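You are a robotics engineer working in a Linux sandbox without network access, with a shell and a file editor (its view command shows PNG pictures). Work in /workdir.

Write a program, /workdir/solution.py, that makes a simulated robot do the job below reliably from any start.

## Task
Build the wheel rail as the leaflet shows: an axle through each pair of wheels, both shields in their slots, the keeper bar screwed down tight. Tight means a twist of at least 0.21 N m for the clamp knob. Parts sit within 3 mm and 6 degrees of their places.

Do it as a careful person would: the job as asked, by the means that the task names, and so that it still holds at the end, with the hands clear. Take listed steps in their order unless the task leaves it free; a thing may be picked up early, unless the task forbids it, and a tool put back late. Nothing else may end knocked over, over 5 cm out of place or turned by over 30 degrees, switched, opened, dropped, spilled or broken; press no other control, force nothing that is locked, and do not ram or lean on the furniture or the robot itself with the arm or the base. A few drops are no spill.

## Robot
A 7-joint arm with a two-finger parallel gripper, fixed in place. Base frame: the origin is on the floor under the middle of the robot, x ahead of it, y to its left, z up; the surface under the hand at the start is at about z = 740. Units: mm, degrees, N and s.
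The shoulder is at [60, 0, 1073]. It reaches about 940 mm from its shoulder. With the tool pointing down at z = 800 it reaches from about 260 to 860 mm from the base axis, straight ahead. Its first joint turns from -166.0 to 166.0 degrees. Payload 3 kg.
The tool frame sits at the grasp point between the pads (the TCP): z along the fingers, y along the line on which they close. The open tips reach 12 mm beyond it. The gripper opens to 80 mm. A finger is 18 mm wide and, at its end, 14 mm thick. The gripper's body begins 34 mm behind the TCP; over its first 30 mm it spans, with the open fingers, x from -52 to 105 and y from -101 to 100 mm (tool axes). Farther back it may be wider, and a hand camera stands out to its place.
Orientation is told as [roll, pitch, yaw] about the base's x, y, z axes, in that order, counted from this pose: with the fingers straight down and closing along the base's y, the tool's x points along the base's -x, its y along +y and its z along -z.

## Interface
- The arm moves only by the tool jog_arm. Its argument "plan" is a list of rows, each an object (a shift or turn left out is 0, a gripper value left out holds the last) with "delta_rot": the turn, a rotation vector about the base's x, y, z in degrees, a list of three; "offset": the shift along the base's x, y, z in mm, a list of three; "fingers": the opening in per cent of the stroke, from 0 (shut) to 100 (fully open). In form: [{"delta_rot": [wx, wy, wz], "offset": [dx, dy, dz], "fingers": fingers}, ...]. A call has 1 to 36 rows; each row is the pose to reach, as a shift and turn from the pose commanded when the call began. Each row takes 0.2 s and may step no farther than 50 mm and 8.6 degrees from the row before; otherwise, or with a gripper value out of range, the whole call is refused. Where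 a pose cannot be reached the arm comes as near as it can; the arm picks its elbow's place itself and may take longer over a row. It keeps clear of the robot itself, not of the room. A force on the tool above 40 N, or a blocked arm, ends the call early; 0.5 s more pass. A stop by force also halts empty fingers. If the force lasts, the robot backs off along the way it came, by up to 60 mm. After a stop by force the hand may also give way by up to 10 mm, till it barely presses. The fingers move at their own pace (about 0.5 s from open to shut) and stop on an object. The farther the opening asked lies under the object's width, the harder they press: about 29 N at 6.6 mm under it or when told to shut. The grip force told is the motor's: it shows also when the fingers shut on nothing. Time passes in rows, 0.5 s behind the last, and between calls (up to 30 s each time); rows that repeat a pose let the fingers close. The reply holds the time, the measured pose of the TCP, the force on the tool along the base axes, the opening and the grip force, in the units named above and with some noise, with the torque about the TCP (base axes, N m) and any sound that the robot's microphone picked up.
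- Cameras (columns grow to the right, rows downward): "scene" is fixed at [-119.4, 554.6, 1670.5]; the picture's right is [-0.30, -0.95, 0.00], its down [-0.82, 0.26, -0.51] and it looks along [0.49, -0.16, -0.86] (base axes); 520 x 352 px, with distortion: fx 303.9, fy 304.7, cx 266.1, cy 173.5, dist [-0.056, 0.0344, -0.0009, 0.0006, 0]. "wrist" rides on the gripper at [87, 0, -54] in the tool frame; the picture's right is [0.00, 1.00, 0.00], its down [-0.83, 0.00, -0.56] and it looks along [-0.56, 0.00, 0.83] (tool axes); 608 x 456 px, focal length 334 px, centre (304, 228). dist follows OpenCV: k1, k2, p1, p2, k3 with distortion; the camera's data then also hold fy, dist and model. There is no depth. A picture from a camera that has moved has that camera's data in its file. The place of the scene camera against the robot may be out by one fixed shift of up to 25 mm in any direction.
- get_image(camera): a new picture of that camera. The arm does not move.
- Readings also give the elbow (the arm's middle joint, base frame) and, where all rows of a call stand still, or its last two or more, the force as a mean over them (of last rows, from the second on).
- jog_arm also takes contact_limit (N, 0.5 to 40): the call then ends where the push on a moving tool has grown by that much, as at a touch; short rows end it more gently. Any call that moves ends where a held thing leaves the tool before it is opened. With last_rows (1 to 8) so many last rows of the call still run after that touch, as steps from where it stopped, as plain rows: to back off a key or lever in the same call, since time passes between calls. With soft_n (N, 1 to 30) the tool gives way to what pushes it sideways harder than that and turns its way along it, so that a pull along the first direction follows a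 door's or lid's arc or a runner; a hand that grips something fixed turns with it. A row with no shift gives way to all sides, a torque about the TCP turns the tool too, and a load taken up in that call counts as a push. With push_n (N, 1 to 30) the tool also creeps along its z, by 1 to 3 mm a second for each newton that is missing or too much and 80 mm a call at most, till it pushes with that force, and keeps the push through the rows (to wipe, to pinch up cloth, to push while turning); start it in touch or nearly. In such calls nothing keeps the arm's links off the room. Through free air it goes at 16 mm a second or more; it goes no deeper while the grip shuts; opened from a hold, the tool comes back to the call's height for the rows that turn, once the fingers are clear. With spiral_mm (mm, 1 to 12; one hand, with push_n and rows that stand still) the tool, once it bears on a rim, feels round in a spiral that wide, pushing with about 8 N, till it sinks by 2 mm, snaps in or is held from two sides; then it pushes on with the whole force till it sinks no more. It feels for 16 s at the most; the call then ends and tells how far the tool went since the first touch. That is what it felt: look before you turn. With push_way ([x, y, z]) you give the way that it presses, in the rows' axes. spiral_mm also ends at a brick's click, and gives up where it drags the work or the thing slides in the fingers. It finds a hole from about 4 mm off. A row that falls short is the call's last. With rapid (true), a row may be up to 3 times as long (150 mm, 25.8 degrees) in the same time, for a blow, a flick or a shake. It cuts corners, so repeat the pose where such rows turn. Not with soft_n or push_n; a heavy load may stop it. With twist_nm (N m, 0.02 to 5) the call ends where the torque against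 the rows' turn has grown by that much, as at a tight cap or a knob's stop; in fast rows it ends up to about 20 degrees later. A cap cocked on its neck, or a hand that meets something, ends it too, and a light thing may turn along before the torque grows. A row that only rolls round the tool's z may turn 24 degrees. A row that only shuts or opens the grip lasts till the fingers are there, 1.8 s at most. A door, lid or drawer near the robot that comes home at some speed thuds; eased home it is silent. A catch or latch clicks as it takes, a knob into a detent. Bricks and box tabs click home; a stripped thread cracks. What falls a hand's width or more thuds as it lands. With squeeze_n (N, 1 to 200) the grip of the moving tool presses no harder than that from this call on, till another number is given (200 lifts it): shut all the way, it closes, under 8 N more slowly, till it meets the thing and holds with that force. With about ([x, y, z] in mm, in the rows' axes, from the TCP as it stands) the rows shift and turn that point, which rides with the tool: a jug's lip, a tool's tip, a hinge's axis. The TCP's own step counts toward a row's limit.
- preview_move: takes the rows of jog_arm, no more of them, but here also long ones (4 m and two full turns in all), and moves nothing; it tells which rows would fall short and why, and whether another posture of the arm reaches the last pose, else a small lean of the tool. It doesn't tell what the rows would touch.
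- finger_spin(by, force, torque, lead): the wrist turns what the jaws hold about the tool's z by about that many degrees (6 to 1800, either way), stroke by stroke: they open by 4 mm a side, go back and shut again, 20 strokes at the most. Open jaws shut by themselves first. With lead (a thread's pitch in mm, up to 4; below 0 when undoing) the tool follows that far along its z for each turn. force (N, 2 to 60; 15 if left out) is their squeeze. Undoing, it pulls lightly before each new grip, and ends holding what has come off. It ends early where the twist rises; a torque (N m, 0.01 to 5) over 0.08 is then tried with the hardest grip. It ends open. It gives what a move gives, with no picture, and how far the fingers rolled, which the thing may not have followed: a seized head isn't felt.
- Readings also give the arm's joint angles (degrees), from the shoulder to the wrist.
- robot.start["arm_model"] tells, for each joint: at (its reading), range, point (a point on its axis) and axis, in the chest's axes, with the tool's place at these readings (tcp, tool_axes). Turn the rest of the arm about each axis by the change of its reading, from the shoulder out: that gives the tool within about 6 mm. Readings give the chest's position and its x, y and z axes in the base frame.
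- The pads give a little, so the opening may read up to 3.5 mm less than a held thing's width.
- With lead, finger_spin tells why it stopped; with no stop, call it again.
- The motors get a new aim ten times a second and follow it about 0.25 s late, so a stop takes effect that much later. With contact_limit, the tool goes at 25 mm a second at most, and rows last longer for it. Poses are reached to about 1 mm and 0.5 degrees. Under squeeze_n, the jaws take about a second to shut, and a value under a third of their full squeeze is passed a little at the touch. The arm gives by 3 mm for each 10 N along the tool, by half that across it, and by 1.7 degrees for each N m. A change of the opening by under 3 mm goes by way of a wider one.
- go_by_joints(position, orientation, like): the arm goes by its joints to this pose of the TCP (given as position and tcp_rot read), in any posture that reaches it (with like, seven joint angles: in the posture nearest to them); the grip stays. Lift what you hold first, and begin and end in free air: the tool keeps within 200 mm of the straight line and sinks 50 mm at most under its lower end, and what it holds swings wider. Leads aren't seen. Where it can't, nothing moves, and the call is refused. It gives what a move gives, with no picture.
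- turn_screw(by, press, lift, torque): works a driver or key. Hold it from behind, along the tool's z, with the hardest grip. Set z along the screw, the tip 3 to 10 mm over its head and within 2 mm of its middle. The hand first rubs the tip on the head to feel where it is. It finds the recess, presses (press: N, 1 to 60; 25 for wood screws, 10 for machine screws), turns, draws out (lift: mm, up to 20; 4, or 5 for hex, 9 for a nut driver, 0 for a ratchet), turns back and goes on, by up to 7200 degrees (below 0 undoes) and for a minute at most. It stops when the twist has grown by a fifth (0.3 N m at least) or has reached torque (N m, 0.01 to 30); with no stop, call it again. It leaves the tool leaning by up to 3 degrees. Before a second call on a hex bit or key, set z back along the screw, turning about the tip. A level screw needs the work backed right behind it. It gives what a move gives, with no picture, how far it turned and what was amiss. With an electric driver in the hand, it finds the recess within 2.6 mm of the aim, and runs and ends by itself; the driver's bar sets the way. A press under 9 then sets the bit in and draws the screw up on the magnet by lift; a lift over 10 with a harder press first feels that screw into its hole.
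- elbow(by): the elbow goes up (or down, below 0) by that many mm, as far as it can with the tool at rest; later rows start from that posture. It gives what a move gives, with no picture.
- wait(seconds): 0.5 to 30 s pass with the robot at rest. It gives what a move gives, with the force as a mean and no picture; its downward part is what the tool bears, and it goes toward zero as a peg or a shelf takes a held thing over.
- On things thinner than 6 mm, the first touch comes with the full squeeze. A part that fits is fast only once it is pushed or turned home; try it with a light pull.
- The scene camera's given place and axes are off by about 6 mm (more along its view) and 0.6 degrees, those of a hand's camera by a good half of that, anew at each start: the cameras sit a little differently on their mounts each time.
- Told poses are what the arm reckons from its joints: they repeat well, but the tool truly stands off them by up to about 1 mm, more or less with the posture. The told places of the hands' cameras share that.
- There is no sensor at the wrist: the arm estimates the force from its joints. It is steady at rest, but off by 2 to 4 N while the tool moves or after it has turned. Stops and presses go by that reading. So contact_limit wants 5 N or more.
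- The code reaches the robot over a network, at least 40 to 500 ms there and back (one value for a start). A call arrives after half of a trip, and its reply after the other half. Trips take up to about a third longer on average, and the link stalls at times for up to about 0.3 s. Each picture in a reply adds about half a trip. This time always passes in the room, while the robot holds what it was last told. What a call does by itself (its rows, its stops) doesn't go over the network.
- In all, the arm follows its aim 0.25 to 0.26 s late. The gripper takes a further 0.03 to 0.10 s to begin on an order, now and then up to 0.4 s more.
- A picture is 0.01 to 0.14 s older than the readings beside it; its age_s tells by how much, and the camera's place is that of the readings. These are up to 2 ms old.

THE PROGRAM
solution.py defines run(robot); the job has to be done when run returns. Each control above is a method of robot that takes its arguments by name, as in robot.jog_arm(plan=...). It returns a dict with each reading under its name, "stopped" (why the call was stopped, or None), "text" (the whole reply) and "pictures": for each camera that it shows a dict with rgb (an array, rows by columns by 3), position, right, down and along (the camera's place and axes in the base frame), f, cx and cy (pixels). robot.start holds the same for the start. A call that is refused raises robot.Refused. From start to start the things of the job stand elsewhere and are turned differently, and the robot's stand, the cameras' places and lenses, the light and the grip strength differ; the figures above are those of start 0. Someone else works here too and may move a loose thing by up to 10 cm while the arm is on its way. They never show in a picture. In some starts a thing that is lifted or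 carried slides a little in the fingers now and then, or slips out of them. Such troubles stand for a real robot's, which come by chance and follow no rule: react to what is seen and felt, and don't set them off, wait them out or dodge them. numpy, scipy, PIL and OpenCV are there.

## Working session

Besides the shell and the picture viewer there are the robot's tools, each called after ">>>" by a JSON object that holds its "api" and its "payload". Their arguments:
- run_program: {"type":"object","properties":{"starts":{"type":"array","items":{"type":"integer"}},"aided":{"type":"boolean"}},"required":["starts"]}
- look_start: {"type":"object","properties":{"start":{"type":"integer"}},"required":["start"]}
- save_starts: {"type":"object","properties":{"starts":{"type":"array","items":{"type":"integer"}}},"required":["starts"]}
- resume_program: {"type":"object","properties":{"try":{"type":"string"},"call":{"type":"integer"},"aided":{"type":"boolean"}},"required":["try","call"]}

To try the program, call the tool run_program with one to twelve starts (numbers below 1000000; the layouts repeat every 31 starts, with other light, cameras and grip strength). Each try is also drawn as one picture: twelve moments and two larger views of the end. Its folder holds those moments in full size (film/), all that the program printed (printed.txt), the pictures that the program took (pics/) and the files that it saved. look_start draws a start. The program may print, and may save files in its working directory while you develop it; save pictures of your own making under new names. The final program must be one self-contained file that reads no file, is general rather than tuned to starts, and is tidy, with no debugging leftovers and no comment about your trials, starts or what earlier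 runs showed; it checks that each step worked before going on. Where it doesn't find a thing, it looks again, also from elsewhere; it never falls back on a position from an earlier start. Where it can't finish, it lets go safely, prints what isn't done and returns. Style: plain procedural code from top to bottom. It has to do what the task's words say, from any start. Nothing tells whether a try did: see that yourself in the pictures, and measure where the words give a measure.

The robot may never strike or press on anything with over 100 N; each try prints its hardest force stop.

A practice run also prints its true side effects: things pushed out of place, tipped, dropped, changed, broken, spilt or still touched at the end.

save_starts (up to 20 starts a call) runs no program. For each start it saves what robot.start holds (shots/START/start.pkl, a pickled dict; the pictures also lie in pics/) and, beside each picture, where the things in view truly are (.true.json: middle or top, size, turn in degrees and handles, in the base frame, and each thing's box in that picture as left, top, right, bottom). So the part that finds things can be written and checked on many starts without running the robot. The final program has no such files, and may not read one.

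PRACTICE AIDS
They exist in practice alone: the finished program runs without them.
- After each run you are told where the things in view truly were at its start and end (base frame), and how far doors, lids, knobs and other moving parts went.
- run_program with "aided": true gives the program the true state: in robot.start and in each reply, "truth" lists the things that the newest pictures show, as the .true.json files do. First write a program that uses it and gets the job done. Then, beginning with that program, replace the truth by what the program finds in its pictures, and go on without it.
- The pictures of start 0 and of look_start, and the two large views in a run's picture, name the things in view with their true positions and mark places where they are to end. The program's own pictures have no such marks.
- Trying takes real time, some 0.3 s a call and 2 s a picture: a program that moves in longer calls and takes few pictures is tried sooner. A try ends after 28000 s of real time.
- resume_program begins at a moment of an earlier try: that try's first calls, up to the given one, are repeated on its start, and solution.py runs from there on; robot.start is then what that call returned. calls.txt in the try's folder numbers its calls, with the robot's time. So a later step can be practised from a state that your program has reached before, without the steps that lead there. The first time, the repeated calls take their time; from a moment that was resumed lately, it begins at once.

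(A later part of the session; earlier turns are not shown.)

View /workdir/view/a.png

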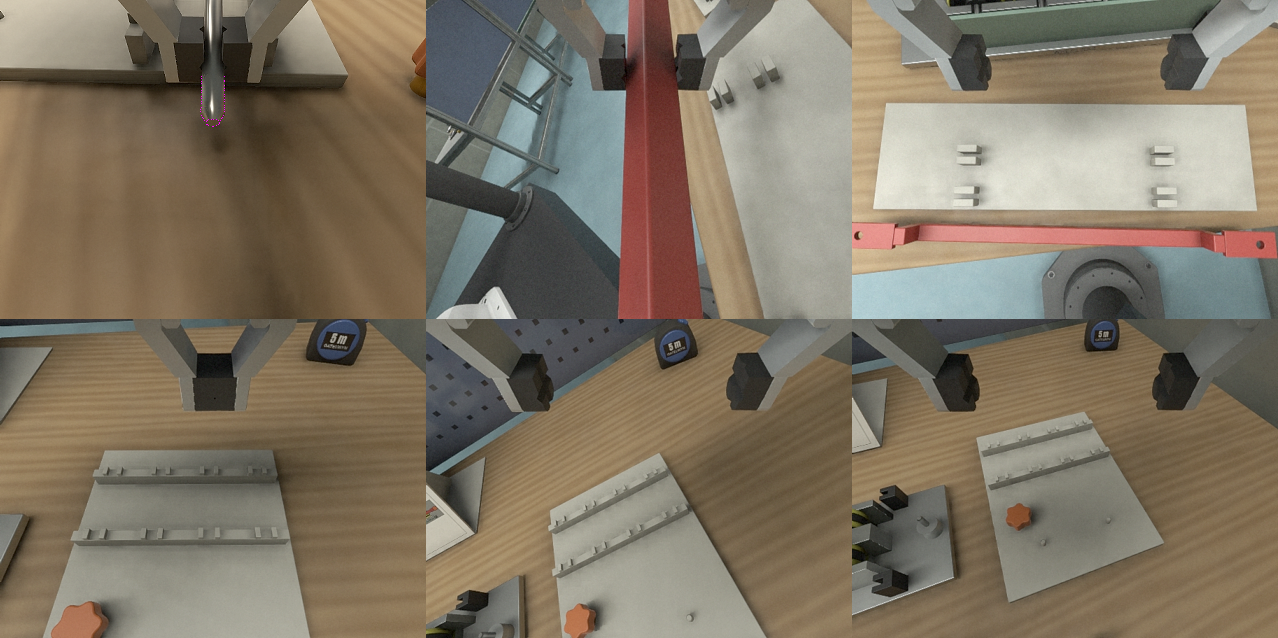

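```bash
cd /workdir; ls; ls dev; wc -l src/*; cat src/a_shapes.py
```

```text
dev
pics
runs
shots
solution.py
src
start0
view
base.py
build.py
drops.py
ed.py
ev.sh
exp0.py
exp1.py
fast.py
frame.pkl
inject.py
lib.py
m2.pkl
meas.py
mont.py
ortho_all.py
rec.sh
resume.py
run_note.txt
shields.py
show.py
slips.py
t.py
t_fall.py
t_find.py
t_meas.py
t_pads.py
t_plan.py
t_seek.py
t_seek2.py
t_tread.py
tri.py
  232 src/a_shapes.py
  386 src/b_vision.py
  281 src/c_motion.py
  298 src/d_find.py
  599 src/e_work.py
   30 src/z_dev.py
 1826 total
"""Builds the wheel rail: wheels, axles, shields, keeper bar and clamp knobs, in that order.

Every thing is a set of convex solids. They serve to measure it by its edges in the wrist
camera's pictures, to tell what hides what, and to keep the hand clear of it.
Units are mm, degrees and N; poses are 4 x 4 matrices.
"""
from itertools import combinations, product

import cv2
import numpy as np
from numpy.linalg import inv, norm
from scipy.ndimage import map_coordinates, maximum_filter1d
from scipy.spatial import ConvexHull
from scipy.spatial.transform import Rotation

BENCH_Z = 740.0
BOARD_TOPS = {'frame': 12, 'wheel tray': 8, 'axle board': 8.3, 'shield tray': 5.2}
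SIDES = (-1, 1)
ONE_COLOURED = ('axle', 'shield', 'keeper', 'knob')
UP = np.array([0.0, 0.0, 1.0])


# ---------------------------------------------------------------- poses

def pose(x=0.0, y=0.0, z=0.0, yaw=0.0, pitch=0.0, roll=0.0):
    m = np.eye(4)
    m[:3, :3] = Rotation.from_euler('xyz', [roll, pitch, yaw], degrees=True).as_matrix()
    m[:3, 3] = x, y, z
    return m


def turn(vector):
    return Rotation.from_rotvec(vector, degrees=True).as_matrix()


def turn_between(a, b):
    """The rotation vector that takes pose a to pose b."""
    return Rotation.from_matrix(b[:3, :3] @ a[:3, :3].T).as_rotvec(degrees=True)


def moved(m, shift, rotation=(0, 0, 0)):
    """The pose shifted, and turned about its own origin."""
    out = m.copy()
    out[:3, :3] = turn(rotation) @ m[:3, :3]
    out[:3, 3] += shift
    return out


def apply(m, points):
    return np.asarray(points, float) @ m[:3, :3].T + m[:3, 3]


def heading(vector):
    return np.degrees(np.arctan2(vector[1], vector[0]))


def tilt(m):
    """The angle between the pose's z and the vertical."""
    return np.degrees(np.arccos(np.clip(m[2, 2], -1, 1)))


def wrap(angle, period=360):
    return (angle + period / 2) % period - period / 2


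# ---------------------------------------------------------------- shapes

def grid(xs, ys, zs):
    """All combinations of the coordinates; two of each give a box."""
    return np.array(list(product(*map(np.atleast_1d, (xs, ys, zs)))), float)


def both(value):
    return -value, value


def lathe(axis, profile, centre=(0, 0, 0), count=24):
    """Rings about a coordinate axis, one for each (place on the axis, radius)."""
    a = np.arange(count) * 2 * np.pi / count
    rings = np.vstack([np.c_[np.full(count, h), r * np.cos(a), r * np.sin(a)] for h, r in profile])
    return np.roll(rings, axis, axis=1) + centre


def border(xs, ys, z, step=45):
    """Points along the sides of a level rectangle."""
    along = [np.linspace(a, b, int((b - a) / step) + 2) for a, b in (xs, ys)]
    return np.vstack([grid(along[0], ys, z), grid(xs, along[1][1:-1], z)])


def depth_outside(shape, points):
    """How far each point lies outside the shape (below 0: inside)."""
    sides = points @ shape['planes'][:, :3].T + shape['planes'][:, 3]
    return np.maximum.reduceat(sides, shape['firsts'], axis=1).min(axis=1)


def make_shape(solids, marks=(), step=1.5):
    """Face planes and edge points of convex solids; marks are (colour, points) to know it by."""
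    planes, edges = [], []
    for corners in solids:
        hull = ConvexHull(corners)
        planes.append(np.unique(hull.equations.round(5), axis=0))
        for face, k in product(range(len(hull.simplices)), range(3)):
            other = hull.neighbors[face, k]
            left, right = hull.equations[[face, other], :3]
            if other > face and left @ right < 0.9999:
                a, b = corners[hull.simplices[face, [k - 1, k - 2]]]
                length = norm(b - a)
                count = max(1, int(length / step))
                points = a + np.outer((np.arange(count) + 0.5) / count, b - a)
                edges.append(np.c_[points, np.tile(np.r_[(b - a) / length, left, right], (count, 1))])
    corners = np.vstack(solids)
    shape = {'planes': np.vstack(planes), 'firsts': np.cumsum([0] + [len(p) for p in planes[:-1]]),
             'low': corners.min(axis=0), 'high': corners.max(axis=0), 'marks': marks}
    edges = np.vstack(edges).reshape(-1, 4, 3)
    point, _, left, right = edges.transpose(1, 0, 2)
    in_the_open = np.minimum(depth_outside(shape, point + 0.1 * left), depth_outside(shape, point + 0.1 * right))
    on_a_flat = depth_outside(shape, point + 0.3 * (left + right)) > 0
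    shape['edges'] = edges[(in_the_open > 0) | ~on_a_flat & (depth_outside(shape, point) > -0.05)]
    return shape


def board_marks(xs, ys, z):
    inner, outer = np.array([8, -8]), np.array([-10, 10])
    return [('grey', border(xs + inner, ys + inner, z)), ('wood', border(xs + outer, ys + outer, z))]


STATIONS = (-96, -32, 32, 96)
STUD_X = 178


def frame_shape():
    solids = [grid(both(195), both(61.5), (0, 12))]
    ends = [(-134, -134)] + [(x + s * 4.2, x + s * 5.3) for x in STATIONS for s in SIDES] + [(134, 134)]
    for ys in (both(8.9), (30.7, 38.4), (-38.4, -30.7)):
        solids.append(grid(both(134), ys, (12, 40.4)))
        for (low_a, top_a), (low_b, top_b) in zip(ends[::2], ends[1::2]):
            solids.append(np.vstack([grid((low_a, low_b), ys, 40.4), grid((top_a, top_b), ys, 49)]))
    post = (((134, 143.2), (42.8, 47.9)), ((134, 143.2), (53.25, 58.4)), ((143.2, 150.8), (42.8, 58.4)))
    solids += [grid(xs, ys, (12, 40.4)) * mirror for xs, ys in post for mirror in grid(SIDES, SIDES, 1)]
    for x in both(STUD_X):
        solids += [lathe(2, ((12, 11), (28.7, 11)), (x, 0, 0)), lathe(2, ((28.7, 2.9), (44.5, 2.9)), (x, 0, 0))]
    posts = grid((-147, -142, -137, 137, 142, 147), (-55, -46, 46, 55), 36)
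    return make_shape(solids, board_marks(both(195), both(61.5), 12.1) + [('black', posts)])


def wheel_shape():
    rim = np.array([(4.9, 26.8), (6.2, 27.8), (7.5, 27.9), (8.8, 27.5), (9.7, 26.8), (10, 25.2)])
    solids = [lathe(1, rim * [s, 1], count=48) for s in SIDES] + [lathe(1, ((-4.9, 26.75), (4.9, 26.75)), count=48)]
    return make_shape(solids, [('yellow', lathe(1, ((-7.5, 28), (7.5, 28))))])


WHEEL_SLOTS = grid(both(44), (-93, -31, 31, 93), 39.3)


def wheel_tray_shape():
    solids = [grid(both(85), both(120), (0, 8))]
    for slot, s in product(WHEEL_SLOTS * [1, 1, 0], SIDES):
        solids.append(grid(both(15), (10.7 * s, 14.7 * s), (8, 20)) + slot)
        solids.append(np.vstack([grid((3 * s, 21 * s), both(10), 8), grid(21 * s, both(10), 18.5)]) + slot)
    return make_shape(solids, board_marks(both(85), both(120), 8.1))


AXLE_SLOTS = grid((-66, -22, 22, 66), 0, 26.3)


def axle_shape():
    return make_shape([lathe(0, ((-46, 2.2), (-42, 4), (42, 4), (46, 2.2)))],
                      [('shiny', grid(np.linspace(-42, 42, 8), 0, 0))], step=0.8)


def axle_board_shape():
    solids = [grid(both(90), (-170, 70), (0, 8.3))] + [grid(both(85), (26 * s, 34 * s), (8.3, 22.4)) for s in SIDES]
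    for x, mirror in product(AXLE_SLOTS[:, 0], grid(SIDES, SIDES, 1)):
        solids.append(grid((4.5, 8.3), (26, 34), (22.4, 27)) * mirror + [x, 0, 0])
    return make_shape(solids, board_marks(both(90), (-170, 70), 8.4) + [
        ('plain', grid((-65, 0, 65), (-145, -80), 8.4))])


SHIELD_SLOTS = grid(0, both(21), 28.3)


def shield_shape():
    return make_shape([grid(both(141.7), both(1.9), both(23))],
                      [('green', grid(np.linspace(-136, 136, 18), 0, (-10, 6, 22)))])


def shield_tray_shape():
    solids = [grid(both(200), (-35, 81), (0, 5.2))]
    for y, mirror in product(SHIELD_SLOTS[:, 1], grid(SIDES, SIDES, 1)):
        solids.append(grid((90, 109.5), (2.6, 9.6), (5.2, 21.2)) * mirror + [0, y, 0])
    return make_shape(solids, board_marks(both(200), (-35, 81), 5.3))


def keeper_shape():
    solids = [grid(both(144), both(7.7), (21.8, 37.7))]
    for s in SIDES:
        solids += [grid((136 * s, 146.5 * s), both(7.7), (0, 30)), grid((146.5 * s, 192 * s), both(10.9), (0, 4.5)),
                   lathe(2, ((3, 3.7), (4.65, 3.7)), (STUD_X * s, 0, 0))]
    inside = np.vstack([grid(np.linspace(-140, 140, 15), both(3), 35), grid((-187, -163, 163, 187), both(6), 2.5)])
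    return make_shape(solids, [('red', inside)])


def knob_shape():
    outline = ((14.6, 0.4), (13.9, 1.9), (10.2, 5.6))
    lobe = np.vstack([grid(x, both(y), (10.4, 23.1)) for x, y in outline])
    solids = [apply(pose(yaw=yaw), lobe) for yaw in range(0, 360, 60)]
    solids += [lathe(2, ((10.4, 12.1), (23.1, 12.1))), lathe(2, ((0, 7.8), (10.4, 7.8)))]
    return make_shape(solids, [('orange', lathe(2, ((12, 4), (20, 9.5)), count=6))], step=0.8)


def leaflet_shape():
    """The leaflet on its stand, from the middle of its lower edge."""
    along = np.linspace(-208, 208, 12)
    return make_shape([np.vstack([grid(both(216), 0, (0, 4)), grid(both(216), 180, (0, 272))])], [
        ('grey', grid(along, 8, 16)), ('grey', grid(along, 56, 88)),
        ('wood', grid(along, -8, 0)), ('wood', grid(both(226), (0, 10, 20), 0))], step=4)


SHAPES = {
    'frame': frame_shape(), 'wheel': wheel_shape(), 'wheel tray': wheel_tray_shape(), 'axle': axle_shape(),
    'axle board': axle_board_shape(), 'shield': shield_shape(), 'shield tray': shield_tray_shape(),
    'keeper': keeper_shape(), 'knob': knob_shape(), 'leaflet': leaflet_shape(),
    'finger': make_shape([grid(both(9), (0, 14), (-8, 11.7)),
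                          np.vstack([grid(both(9), (0, 14.5), -8), grid(both(10.5), (0, 26), (-26, -34))])], step=3),
    'open pads': make_shape([grid(both(8.8), ys, (-6.2, 8.75)) * [1, s, 1]
                             for ys in ((40.1, 49.3), (49.32, 54.2)) for s in SIDES]),
    'hand': make_shape([np.vstack([grid(both(18), both(98), -36), grid(both(26), both(102), -50),
                                   grid(both(33), both(102), -100)]),
                        np.vstack([grid((0, 88), both(30), -48), grid((0, 125), both(30), (-80, -100))]),
                        grid((-52, 0), both(40), (-100, -45)), lathe(2, ((-290, 60), (-100, 60)), count=8)], step=8),
}
```

```bash
cd /workdir; cat src/b_vision.py src/c_motion.py
```

```text
# ---------------------------------------------------------------- what is known

STATE = {}
THINGS = []
TOOL = {'id': -1, 'kind': 'tool', 'pose': np.eye(4), 'on': None, 'lost': False}


def add_thing(kind, place, on=None):
    """Notes a thing; with `on`, its pose counts from that thing and rides with it."""
    THINGS.append({'id': len(THINGS), 'kind': kind, 'pose': place, 'on': on, 'lost': on is None,
                   'fallen': False, 'placed': False, 'least share': 0.3, 'strokes': 0})
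    return THINGS[-1]


def where(thing):
    return where(thing['on']) @ thing['pose'] if thing['on'] else thing['pose']


def set_place(thing, place, on):
    thing['on'], thing['pose'] = on, inv(where(on)) @ place if on else place


def lose(thing):
    """Notes that the thing is not where it was; a part may then lie in any way."""
    thing.update({'lost': True, 'fallen': thing['kind'] in RACKS, 'placed': False})


def things(*kinds):
    return [thing for thing in THINGS if thing['kind'] in kinds]


def the(kind):
    return things(kind)[0]


def known(thing):
    return not thing['lost'] and (thing['on'] is None or known(thing['on']))


def bodies(among=THINGS, without=()):
    return [(SHAPES[t['kind']], where(t)) for t in among if t not in without and known(t)]


def finger_bodies(tool, opening):
    return [(SHAPES['finger'], tool @ pose(yaw=yaw) @ pose(y=opening / 2)) for yaw in (0, 180)]


# ---------------------------------------------------------------- pictures

WOOD_CHROMA = np.array([0.18, -0.22])
EDGE_MIN = 3.5


def make_view(picture, tool, opening):
    rgb = picture['rgb'].astype(np.float32)
    return {'rgb': rgb, 'tones': 16 * np.sqrt(cv2.GaussianBlur(rgb, (0, 0), 0.6) + 10), 'tool': tool,
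            'fingers': finger_bodies(tool, opening), 'f': picture['f'],
            'centre': np.array([picture['cx'], picture['cy']]) - 0.5}


def camera(view):
    return view['tool'] @ STATE['mount']


def project(view, points):
    """Pixels of the points, and which of them lie in the picture."""
    local = apply(inv(camera(view)), points)
    pixels = view['centre'] + view['f'] * local[:, :2] / np.maximum(local[:, 2:], 1)
    size = view['rgb'].shape[1::-1]
    return pixels, (local[:, 2] > 10) & (pixels > 3).all(axis=1) & (pixels < np.subtract(size, 4)).all(axis=1)


def hidden(points, eye, obstacles, grown=-0.1):
    """Which points have an obstacle, grown by so much, between them and the eye."""
    out = np.zeros(len(points), bool)
    for shape, place in obstacles:
        to_local = inv(place)
        start, end = apply(to_local, points), apply(to_local, eye)
        ray = end - start + 1e-9
        a, b = (shape['low'] - grown - start) / ray, (shape['high'] + grown - start) / ray
        near = ~out & (np.minimum(a, b).max(axis=1).clip(0) < np.maximum(a, b).min(axis=1))
        if near.any():
            normals, offsets = shape['planes'][:, :3], shape['planes'][:, 3] - grown
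            at_start, at_end = start[near] @ normals.T + offsets, normals @ end + offsets
            crossing = at_start / (at_start - at_end + 1e-9)
            enter = np.where(at_start > 0, np.where(at_end > 0, 2, crossing), 0)
            leave = np.where((at_start <= 0) & (at_end > 0), crossing, 1)
            out[near] = (np.maximum.reduceat(enter, shape['firsts'], axis=1)
                         < np.minimum.reduceat(leave, shape['firsts'], axis=1)).any(axis=1)
    return out


def in_sight(view, points, obstacles):
    seen = project(view, points)[1]
    eye = camera(view)[:3, 3]
    seen[seen] = ~hidden(points[seen], eye, view['fingers'], 0.6)
    seen[seen] = ~hidden(points[seen], eye, obstacles)
    return seen


def chroma(view):
    """Log red and log blue against green, and log green."""
    logs = np.log(cv2.GaussianBlur(view['rgb'], (0, 0), 0.7) + 8)
    return np.dstack([logs[..., 0] - logs[..., 1], logs[..., 2] - logs[..., 1], logs[..., 1]])


def balance_colours(views):
    """Takes the bench's wood, the commonest warm colour, as the reference for all colours."""
    pixels = np.vstack([chroma(view)[::4, ::4].reshape(-1, 3) for view in views])
    wood = np.median(pixels[pixels[:, 0] - pixels[:, 1] > 0.3], axis=0)
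    for _ in range(3):
        wood = np.median(pixels[norm(pixels[:, :2] - wood[:2], axis=1) < 0.12], axis=0)
    STATE['cast'] = wood - np.r_[WOOD_CHROMA, 0]


def colours(view):
    if 'colours' not in view:
        red, blue, light = (chroma(view) - STATE['cast']).transpose(2, 0, 1)
        grey = np.hypot(red + 0.01, blue - 0.025) < 0.1
        contrast = cv2.morphologyEx(light, cv2.MORPH_GRADIENT, np.ones((7, 7)))
        streaks = sum(cv2.morphologyEx(light, way, np.ones((9, 9))) for way in (cv2.MORPH_TOPHAT, cv2.MORPH_BLACKHAT))
        view['colours'] = {
            'wood': np.hypot(red - WOOD_CHROMA[0], blue - WOOD_CHROMA[1]) < 0.11,
            'grey': grey & (light > -0.8), 'black': (light < -0.7) & (np.hypot(red, blue) < 0.2),
            'plain': grey & (contrast < 0.12),
            'shiny': (cv2.blur(streaks, (5, 5)) > 0.13) & (np.hypot(red, blue) < 0.22),
            'yellow': (blue < -0.25) & (red < -0.25 * blue), 'green': (red < -0.065) & (blue < -0.3 * red),
            'orange': (red > 0.36) & (blue < -0.4 * red), 'red': (red > 0.3) & (blue > -0.3 * red)}
    return view['colours']


def coloured(view, colour, points):
    column, row = project(view, points)[0].round().astype(int).T
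    return colours(view)[colour][row, column]


def colour_share(thing, views):
    """The share of a thing's marks in sight that show its colour."""
    hits, obstacles = [], bodies(without=[thing] if thing['kind'] in ONE_COLOURED else [])
    for view, (colour, marks) in product(views, SHAPES[thing['kind']]['marks']):
        points = apply(where(thing), marks)
        hits += list(coloured(view, colour, points[in_sight(view, points, obstacles)]))
    return np.mean(hits) if len(hits) > 2 else 0.0


# ---------------------------------------------------------------- finding things roughly

CELL = 4
CELL_XS, CELL_YS = np.arange(-400, 1100, CELL), np.arange(-1000, 1050, CELL)


def uncovered(view, covers):
    """1 in the pixels that neither the fingers nor the covers take up, else 0."""
    free = np.ones(view['rgb'].shape[:2], np.float32)
    for shape, place in view['fingers'] + covers:
        points = apply(place, shape['edges'][:, 0])
        pixels, inside = project(view, points[apply(inv(camera(view)), points)[:, 2] > 10])
        if inside.any():
            outline = cv2.convexHull(pixels.astype(np.int32))
            cv2.fillConvexPoly(free, outline, 0)
            cv2.polylines(free, [outline], True, 0, 7)
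    return free


def cells_to_pixels(view, z):
    lens = np.array([[view['f'], 0, view['centre'][0]], [0, view['f'], view['centre'][1]], [0, 0, 1]])
    cells = np.array([[0, CELL, CELL_XS[0]], [CELL, 0, CELL_YS[0]], [0, 0, z], [0, 0, 1]])
    return lens @ inv(camera(view))[:3] @ cells


def plan_map(views, frees, colour, z, doubt=0.1):
    """Seen from above: how far the views agree that the colour lies at that height."""
    total, count = 0.3 * doubt, doubt
    for view, free in zip(views, frees):
        layers = cv2.warpPerspective(np.dstack([colours(view)[colour] * free, free]), cells_to_pixels(view, z),
                                     (len(CELL_YS), len(CELL_XS)), flags=cv2.INTER_LINEAR | cv2.WARP_INVERSE_MAP)
        total, count = total + layers[..., 0], count + layers[..., 1]
    return total / np.maximum(count, 3 * doubt)


def likely_places(marks, views, covers, z, yaws, count=3):
    """The level poses at height z at which the views best show the marks, with their scores."""
    margin = 300 // CELL
    rows, columns = len(CELL_XS), len(CELL_YS)
    frees = [uncovered(view, covers) for view in views]
    maps = {(colour, h): np.pad((plan_map(views, frees, colour, z + h) * 100).astype(np.int16), margin)
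            for colour, points in marks for h in set(points[:, 2])}
    best, best_yaw = np.zeros((rows, columns), np.int16), np.zeros((rows, columns))
    for yaw in yaws:
        score = np.zeros_like(best)
        for colour, points in marks:
            cells = (apply(pose(yaw=yaw), points)[:, :2] / CELL).round().astype(int) + margin
            for (i, j), h in zip(cells, points[:, 2]):
                score += maps[colour, h][i:i + rows, j:j + columns]
        best_yaw[score > best] = yaw
        best = np.maximum(best, score)
    places = []
    for _ in range(count):
        i, j = np.unravel_index(best.argmax(), best.shape)
        score = best[i, j] / 100 / sum(len(points) for _, points in marks)
        places.append((score, pose(CELL_XS[i], CELL_YS[j], z, best_yaw[i, j])))
        cv2.circle(best, (int(j), int(i)), 24 // CELL, 0, -1)
    return places


def work_area():
    """1 in the cells that were bare wood at the start or lie by a board."""
    area = cv2.erode(STATE['wood'], np.ones((3, 3)), borderValue=0)
    for shape, place in bodies(things(*BOARD_TOPS)):
        corners = apply(place, grid(*zip(shape['low'] - 50, shape['high'] + 50)))
        cells = (corners[:, 1::-1] - [CELL_YS[0], CELL_XS[0]]) / CELL
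        cv2.fillConvexPoly(area, cv2.convexHull(cells.astype(np.int32)), 1)
    return area


def unexplained(view, kind):
    """1 in the pixels where no other thing could be taken for a part of that kind, else 0."""
    free = uncovered(view, bodies(things(kind, 'leaflet')))
    if kind == 'axle':
        free *= cv2.warpPerspective(work_area(), cells_to_pixels(view, STATE['bench']), free.shape[::-1])
        for thing in filter(known, THINGS):
            for column, row in visible_edges(thing, view)[1].round().astype(int).tolist():
                cv2.circle(free, (column, row), 4, 0, -1)
    return free


def likely_poses(kind, views, avoid=(), count=8):
    """The poses, however turned, at which the views best show a part's colour, with their scores.
    They are bred from random tries, away from the places to avoid."""
    chance = np.random.default_rng(0)
    colour, edges = SHAPES[kind]['marks'][0][0], chance.permutation(SHAPES[kind]['edges'])[:90]
    marks, halo = (edges[:, 0] + out * (edges[:, 2] + edges[:, 3]) for out in (-1.3 if kind == 'axle' else -0.6, 4))
    frees = [unexplained(view, kind) for view in views]
    corner = np.array([CELL_XS[0], CELL_YS[0], STATE['bench'] - 2])
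    volume = np.dstack([plan_map(views, frees, colour, corner[2] + z, 1) for z in range(0, 120, CELL)])
    cells = np.argwhere(volume > 0.4)
    for place in avoid:
        cells = cells[norm((corner + CELL * cells - place[:3, 3])[:, :2], axis=1) > 70]
    if not len(cells):
        return []
    weights = volume[tuple(cells.T)].astype(float) ** 10
    angles = np.c_[chance.uniform(-180, 180, 20000), chance.laplace(0, 12, 20000), chance.uniform(-180, 180, 20000)]
    tries = np.c_[corner + CELL * chance.choice(cells, 20000, p=weights / weights.sum()), angles]
    tries[:, :3] -= Rotation.from_euler('xyz', angles, degrees=True).apply(chance.choice(marks, 20000))

    def score(numbers, points):
        turns = Rotation.from_euler('xyz', numbers[:, 3:], degrees=True).as_matrix()
        points = (turns @ points.T + (numbers[:, :3] - corner)[..., None]) / CELL
        return map_coordinates(volume, points.transpose(1, 0, 2), order=1).mean(axis=1)

    def merit(numbers):
        return score(numbers, marks) - 0.35 * score(numbers, halo) - (kind == 'axle') * abs(numbers[:, 4]) / 250

    tries = tries[np.argsort(-merit(tries))[:400]]
    sizes = norm([marks[:, [1, 2]], marks[:, [0, 2]], marks[:, [0, 1]]], axis=2).max(axis=1)
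    for step in np.geomspace(8, 0.7, 16):
        brood = tries + chance.normal(0, step, (16, *tries.shape)) * np.r_[0.6, 0.6, 0.6, np.degrees(1 / sizes)]
        brood[0] = tries
        scores = merit(brood.reshape(-1, 6)).reshape(16, -1)
        tries = brood[scores.argmax(axis=0), np.arange(len(tries))]
    poses = []
    for k in np.argsort(-scores.max(axis=0)):
        place = pose(*tries[k, :3], *tries[k, :2:-1])
        apart = [depth_outside(SHAPES[kind], apply(inv(other) @ place, marks)).max() for _, other in poses]
        if len(poses) < count and min(apart, default=np.inf) > 5:
            poses.append((score(tries[[k]], marks)[0], place))
    return poses


# ---------------------------------------------------------------- measuring things by their edges

def visible_edges(thing, view):
    """Points on the edges and outlines that the view shows, with their pixels and normals."""
    place, edges = where(thing), SHAPES[thing['kind']]['edges']
    to_eye = apply(inv(place), camera(view)[:3, 3]) - edges[:, 0]
    left, right = ((edges[:, side] * to_eye).sum(axis=1) > 0 for side in (2, 3))
    sharp = (edges[:, 2] * edges[:, 3]).sum(axis=1) < 0.7
    edges = edges[(left != right) | sharp & left]
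    points = apply(place, edges[:, 0])
    pixels = project(view, points)[0]
    along = project(view, apply(place, edges[:, 0] + 0.1 * edges[:, 1]))[0] - pixels
    along /= norm(along, axis=1, keepdims=True) + 1e-12
    spacing = np.where(abs(along) > 0.7, 4, 2)
    keep = np.unique(np.c_[pixels // spacing, spacing], axis=0, return_index=True)[1]
    keep = keep[in_sight(view, points[keep], bodies())]
    return points[keep], pixels[keep], along[keep, ::-1] * [1, -1]


def edge_profiles(view, pixels, normals, reach):
    """The strength of edges across each pixel, in half pixels from -reach to reach."""
    steps = np.arange(-2 * reach - 1, 2 * reach + 2) / 2
    tones = 0
    for aside in (-1.5, 0, 1.5):
        at = (pixels + normals[:, ::-1] * [aside, -aside])[:, None] + normals[:, None] * steps[:, None]
        tones = tones + cv2.remap(view['tones'], at.astype(np.float32), None, cv2.INTER_CUBIC,
                                  borderMode=cv2.BORDER_REPLICATE) / 3
    return norm(tones[:, 2:] - tones[:, :-2], axis=2)


def nearest_edges(profiles):
    """For each profile: the offset in pixels of its clearest edge, and whether there is one."""
    before, here, after = profiles[:, :-2], profiles[:, 1:-1], profiles[:, 2:]
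    offsets = (np.arange(here.shape[1]) - here.shape[1] // 2) / 2
    peaks = (here >= before) & (here > after) & (here > EDGE_MIN)
    best = np.arange(len(here)), (peaks * np.sqrt(here) / (1 + (offsets / offsets[-1]) ** 2)).argmax(axis=1)
    curve = np.minimum(before[best] - 2 * here[best] + after[best], -1e-6)
    return offsets[best[1]] + 0.25 * (before[best] - after[best]) / curve * peaks[best], peaks[best]


def edge_evidence(thing, views, axes, reach):
    """Edge profiles, and how each edge shifts with the thing (6 columns) and with the camera (6 more)."""
    profiles, slopes = [np.zeros((0, 4 * reach + 1))], [np.zeros((0, 12))]
    for view in views:
        points, pixels, normals = visible_edges(thing, view)
        if len(points):
            eye = camera(view)
            local = apply(inv(eye), points)
            pull = np.c_[normals, -(normals * local[:, :2]).sum(axis=1) / local[:, 2]] * view['f'] / local[:, 2:]
< truncated lines 320-326 >
...tack(profiles), np.vstack(slopes)


def best_guess(profiles, slopes, spread):
    """Tries many small changes of pose and returns the one that lays most edges on edges."""
    chance = np.random.default_rng(0)
    some = chance.permutation(len(slopes))[:400]
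    strength, slopes = profiles[some] / (profiles[some] + 2 * EDGE_MIN), slopes[some]
    middle, best = strength.shape[1] // 2, np.zeros(len(spread))
    for scale in (1, 0.4, 0.15):
        width = 1 + 2 * int(0.25 * scale * np.median(norm(slopes * spread, axis=1)))
        blurred = cv2.blur(maximum_filter1d(strength, width, axis=1), (width, 1))
        tries = (best + chance.uniform(-scale, scale, (1500, len(spread))) * spread).clip(-spread, spread)
        tries[0] = best
        columns = (2 * tries @ slopes.T + middle).round().astype(int).clip(0, 2 * middle)
        scores = blurred[np.arange(len(slopes)), columns].mean(axis=1)
        best = tries[(scores - 0.004 * ((tries / spread) ** 2).sum(axis=1)).argmax()]
    return best


def fit(thing, views, spread, axes=np.eye(3), mount_spread=(1e-4,) * 6):
    """Moves the thing, by about the spread at most (3 shifts, 3 turns), till its edges lie on those
    in the views, and with a mount spread the camera too. Returns the share of its edges found;
    edges that run a rare way count more."""
    spread, total = np.r_[spread, mount_spread], np.zeros(12)
    share = 0.0
    for reach in (30, 4, 3, 2, 2):
        profiles, slopes = edge_evidence(thing, views, axes, reach)
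        if len(slopes) < 12:
            return 0.0
        if reach > 4:
            change = best_guess(profiles, slopes, spread)
        else:
            offsets, found = nearest_edges(profiles)
            change, prior = np.zeros(12), (3 / spread) ** 2
            for _ in range(5):
                weighted = slopes.T * found / (1 + ((offsets - slopes @ change) * 4 / reach) ** 2)
                change = np.linalg.solve(weighted @ slopes + np.diag(prior), weighted @ offsets - prior * total)
            telling = slopes[:, :3] ** 2
            share = np.average(found & (abs(offsets - slopes @ change) < 0.8),
                               weights=1 + telling @ (1 / (telling.mean(axis=0) + 0.05 * telling.mean())))
        total += change
        set_place(thing, moved(where(thing), axes @ change[:3], axes @ change[3:6]), thing['on'])
        STATE['mount'] = moved(np.eye(4), change[6:9], change[9:]) @ STATE['mount']
    return share


def best_fit(thing, starts, views, spread, axes):
    """Fits the thing from each starting pose and keeps the best fit, the first unless another is clearly better."""
    fits = []
    for thing['pose'] in starts:
        fits.append((fit(thing, views, spread, axes) * (0.84 if fits else 1), thing['pose']))
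    log('    . fits', np.array([f[0] for f in fits])) if len(fits) > 1 else 0  #DEV
    share, thing['pose'] = max(fits, key=lambda result: result[0])
    return share


def level(shift, yaw, height=0.01, tilt=0.001):
    """The spread for a thing that stands on something level."""
    return shift, shift, height, tilt, tilt, yaw


# ---------------------------------------------------------------- where the hand can be

DOWN = np.diag([-1.0, 1.0, -1.0, 1.0])
SHOULDER = np.array([60.0, 0.0, 1073.0])
UPPER_ARM, FOREARM = 326.6, 392.8
WRIST_RANGE = (-105, 195)
CARRY_Z = 882


class Trouble(Exception):
    """A step did not go as it should."""


class Blocked(Trouble):
    """A part cannot be had for now."""


def tool_pose(radius, bearing, z, roll, lean_x, lean_y):
    """The tool's pose from its place, roll and lean, counted round the shoulder."""
    upright = pose(radius, 0, z, roll) @ DOWN
    return pose(*SHOULDER[:2], yaw=bearing) @ moved(upright, 0, (lean_x, lean_y, 0))


def tool_numbers(tool):
    """The reverse of tool_pose."""
    bearing = heading(tool[:3, 3] - SHOULDER)
    local = inv(pose(*SHOULDER[:2], yaw=bearing)) @ tool @ DOWN
    axis = np.cross(UP, local[:3, 2])
    lean = axis / (norm(axis) + 1e-12) * np.degrees(np.arctan2(norm(axis), local[2, 2]))
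    middle = np.mean(WRIST_RANGE)
    roll = middle + wrap(heading(turn(-lean) @ local[:3, 0]) - middle)
    return np.array([local[0, 3], bearing, local[2, 3], roll, lean[0], lean[1]])


def distance_out(place):
    return norm((place[:3, 3] - SHOULDER)[:2])


def within_reach(tool):
    """Whether the arm's length and its last two joints allow the pose, with the elbow up."""
    axis = tool[:3, 2]
    last_joint = tool[:3, 3] - 207 * axis - SHOULDER
    across = last_joint - last_joint @ axis * axis
    wrist = last_joint - 88 * across / norm(across)
    stretch, out = norm(wrist), norm(wrist[:2])
    if not (218 < stretch < 714 and norm(last_joint[:2]) > 230):
        return False
    at_wrist = np.degrees(np.arccos((FOREARM ** 2 + stretch ** 2 - UPPER_ARM ** 2) / (2 * FOREARM * stretch)))
    forearm = pose(yaw=heading(wrist), pitch=at_wrist + 12 - heading((out, wrist[2])))[:3, 0]
    bend = heading((forearm @ axis, forearm @ across / norm(across)))
    return bend > -25 and WRIST_RANGE[0] < tool_numbers(tool)[3] < WRIST_RANGE[1]


def held():
    return [thing for thing in THINGS if thing['on'] is TOOL]


def too_near(body, other, margin):
    for (shape, place), (other_shape, other_place) in ((body, other), (other, body)):
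        points = apply(inv(other_place) @ place, shape['edges'][:, 0])
        points = points[((points > other_shape['low'] - margin) & (points < other_shape['high'] + margin)).all(axis=1)]
        if len(points) and depth_outside(other_shape, points).min() < margin:
            return True
    return False


def bounds(body):
    shape, place = body
    corners = apply(place, grid(*zip(shape['low'], shape['high'])))
    return corners.min(axis=0), corners.max(axis=0)


def lowest_point(movers):
    return min(apply(place, shape['edges'][:, 0])[:, 2].min() for shape, place in movers)


def all_clear(movers, without, margin):
    """Whether the bodies keep the margin from all known things but those left out."""
    boxes = [bounds(mover) for mover in movers]
    for body in bodies(without=without):
        low, high = bounds(body)
        for mover, (mover_low, mover_high) in zip(movers, boxes):
            if (mover_low < high + margin).all() and (low < mover_high + margin).all():
                if too_near(mover, body, margin):
                    return False
    return True


def floor_under(place):
    """The height of the bench, or of the board on it, under the place."""
    spot = np.array([[*place[:2, 3], STATE['bench'] + 1]])
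    return STATE['bench'] + max([0] + [top for kind, top in BOARD_TOPS.items() if known(the(kind))
                                       and depth_outside(SHAPES[kind], apply(inv(where(the(kind))), spot)) < 0])


def over_bench(tool, margin=15):
    """Whether the hand and the wrist keep inside the bench's ends, where a wall may stand."""
    local = inv(STATE['bench middle']) @ tool
    hand = abs(apply(local, SHAPES['hand']['edges'][:, 0])[:, 0]).max()
    wrist = abs(apply(local, (0, 0, -230))[0]) + 115
    return max(hand, wrist) + margin < STATE['bench length'] / 2


def hand_fits(tool, opening, without=(), margin=0.3):
    hand = finger_bodies(tool, opening) + [(SHAPES['hand'], tool)]
    return (within_reach(tool) and over_bench(tool) and lowest_point(hand) > STATE['bench']
            and all_clear(hand, held() + list(without), margin))


# ---------------------------------------------------------------- moving

def note(reply):
    roll, pitch, yaw = reply['tcp_rot']
    TOOL['pose'] = pose(*reply['position'], yaw, pitch, roll) @ DOWN
    STATE['reply'], STATE['opening'] = reply, reply['opening']


def follow(path, openings=None, **options):
    """Runs through the poses, one a row. Returns False where a touch that was asked for ends it."""
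    openings = openings or [None] * len(path)
    for first in range(0, len(path), 36):
        rows = []
        for goal, opening in zip(path[first:first + 36], openings[first:]):
            rows.append({'offset': (goal - STATE['aim'])[:3, 3].tolist(),
                         'delta_rot': turn_between(STATE['aim'], goal).tolist()})
            if opening is not None:
                rows[-1]['fingers'] = min(100.0, opening / 0.8)
        note(STATE['robot'].jog_arm(plan=rows, **options))
        stopped = STATE['reply']['stopped']
        if stopped and 'left the tool' in stopped:
            note(STATE['robot'].wait(seconds=0.5))
            STATE['aim'] = TOOL['pose']
            if not held():
                return follow(path[first:], openings[first:], **options)
        reached = TOOL['pose']
        miss, miss_turn = (reached - goal)[:3, 3], turn_between(goal, reached)
        trace(len(rows), options, miss, miss_turn)  #DEV
        astray = goal is not STATE['aim'] and (norm(miss) > 6 or norm(miss_turn) > 4)
        drift = 0 if 'contact_limit' in options else 0.3
        STATE['aim'] = reached if stopped or astray and drift else moved(goal, drift * miss, drift * miss_turn)
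        for part in held():
            if STATE['opening'] < part['width'] / 3:
                set_place(part, where(part), None)
                lose(part)
                raise Trouble(f"the {part['kind']} has slipped out of the fingers")
        if stopped or astray:
            if 'contact_limit' in options:
                return False
            STATE['mishaps'] += 1
            raise Blocked(f"a move fell short ({stopped or 'out of reach'})")
    return True


def line(start, goal, step):
    shift, rotation = (goal - start)[:3, 3], turn_between(start, goal)
    count = int(max(norm(shift) / step, norm(rotation) / 7.5)) + 1
    return [moved(start, shift * k / count, rotation * k / count) for k in range(1, count + 1)]


def move(goal, step=30):
    follow(line(STATE['aim'], goal, step) + [goal])


def feel(goal, force=7, step=4):
    """Goes slowly to the goal. Returns False where the tool meets something first."""
    return follow(line(STATE['aim'], goal, step), contact_limit=force)


def set_fingers(opening, **options):
    follow([STATE['aim']] * 2, [opening] * 2, **options)


def raised(tool, z=CARRY_Z):
    return moved(tool, UP * max(0, z - tool[2, 3]))


def straighten_arm():
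    """Brings the elbow back over the arm where it has wandered aside."""
    if abs(STATE['reply']['joint angles'][2]) > 40:
        move(raised(STATE['aim'], 950))
        reply, (_, bearing, _, roll, _, _) = STATE['reply'], tool_numbers(TOOL['pose'])
        note(STATE['robot'].go_by_joints(position=reply['position'], orientation=reply['tcp_rot'],
                                         like=[bearing, 0, 0, 130, 0, 40, -roll]))
        STATE['aim'] = TOOL['pose']
        log('straightened', reply['joint angles'], STATE['reply']['joint angles'])  #DEV


def arc(start, end, drawn_in):
    """Poses a row apart on a way round the shoulder, drawn in by so much at its middle."""
    a, b = tool_numbers(start), tool_numbers(end)
    wound = -STATE['reply']['joint angles'][6]
    a[3] = wound + wrap(a[3] - wound)
    count = int(max(abs(b - a)[3] / 16, drawn_in / 20)) + 1
    while True:
        way = [tool_pose(*(a + (b - a) * t - [drawn_in * np.sin(np.pi * t), 0, 0, 0, 0, 0]))
               for t in np.linspace(0, 1, count + 1)]
        longest = max(max(norm((q - p)[:3, 3]) / 45, norm(turn_between(p, q)) / 8) for p, q in zip(way, way[1:]))
        if longest < 1:
            return way
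        count = int(count * longest) + 1


def travel(goal, opening=None):
    """Goes up, round the shoulder and down to the goal, drawing in to pass what stands in the way."""
    if not held() and STATE['reply']['grip_force'] > 5 and STATE['opening'] > 2:
        set_fingers(STATE['opening'] + 6)
    straighten_arm()
    start, end = raised(STATE['aim']), raised(goal)
    ways = []
    for drawn_in in (0, 60, 130, 220):
        way = arc(start, end, drawn_in)
        ways.append((sum(not hand_fits(step, 80, margin=10) for step in way[2:-2]) / len(way), way))
        if not ways[-1][0]:
            break
    way = min(ways, key=lambda choice: choice[0])[1]
    log('    . ways', np.array([w[0] for w in ways])) if ways[0][0] else 0  #DEV
    path = line(STATE['aim'], start, 30) + way[1:] + line(end, goal, 30) + [goal]
    rising = len(line(STATE['aim'], start, 30))
    follow(path, [None] * rising + [None if held() else opening] * (len(path) - rising))


def approach(goal, opening):
    """Goes straight to a goal close by, else from above."""
    close_by = norm((goal - STATE['aim'])[:3, 3]) < 45 and norm(turn_between(STATE['aim'], goal)) < 45
    if close_by and STATE['reply']['grip_force'] < 5:
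        move(goal)
    else:
        travel(moved(goal, UP * 22), opening)
        if not feel(goal, 9):
            raise Trouble('the fingers met something on the way down')


def snap():
    picture = STATE['robot'].get_image(camera='wrist')['pictures']['wrist']
    tool = TOOL['pose'].copy()
    tool[:3, :3] = camera_axes(picture) @ STATE['told mount'][:3, :3].T
    keep(tool)  #DEV
    return make_view(picture, tool, STATE['opening'])


def camera_axes(picture):
    return Rotation.from_matrix(np.array([picture['right'], picture['down'], picture['along']]).T).as_matrix()


def viewpoints(place, across, height):
    """The tool's poses for a picture of the place that the arm can take, those from straight above first."""
    bearing = heading(place[:3, 3] - SHOULDER)
    for aside, (pitch, back) in product((0, 20, -20, 35, -35), (
            (26, 0), (26, -60), (15, 50), (0, 120), (-15, 200), (26, 90), (35, -110), (0, 220), (-15, 300))):
        eye = pose(*place[:2, 3], STATE['bench'], bearing, roll=aside) @ pose(-back, 0, height, across, pitch) @ DOWN
        tool = eye @ pose(*-STATE['mount'][:3, 3])
        if hand_fits(tool, 80, margin=8):
            yield tool


def look_from(tool):
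    if tool is None:
        raise Blocked('a place to look at is out of reach')
    travel(tool, 80)
    return snap()


def look_down_on(thing, height=255):
    """A picture from above, with a long thing's length across it."""
    place = where(thing)
    across = wrap(heading(place[:3, 0]) + 90 - heading(place[:3, 3] - SHOULDER), 180)
    return look_from(next(viewpoints(place, across * (thing['kind'] in ('frame', 'shield', 'keeper')), height), None))


def look_around(place):
    """Pictures of the place from three points that lie well out of line, and else as near to it as may be."""
    def merit(tools):
        eyes = np.array([(tool @ STATE['mount'] - place)[:3, 3] * [1, 1, 0] for tool in tools])
        sides = eyes - np.roll(eyes, 1, axis=0)
        out_of_line = norm(np.cross(sides[0], sides[1])) / norm(sides, axis=1).max()
        return min(out_of_line, 105) - norm(eyes) / 6

    tools = list(viewpoints(place, 0, 270))
    tools = max(combinations(tools, 3), key=merit, default=tools)
    return [look_from(tool) for tool in sorted(tools, key=lambda tool: tool_numbers(tool)[1])]
```

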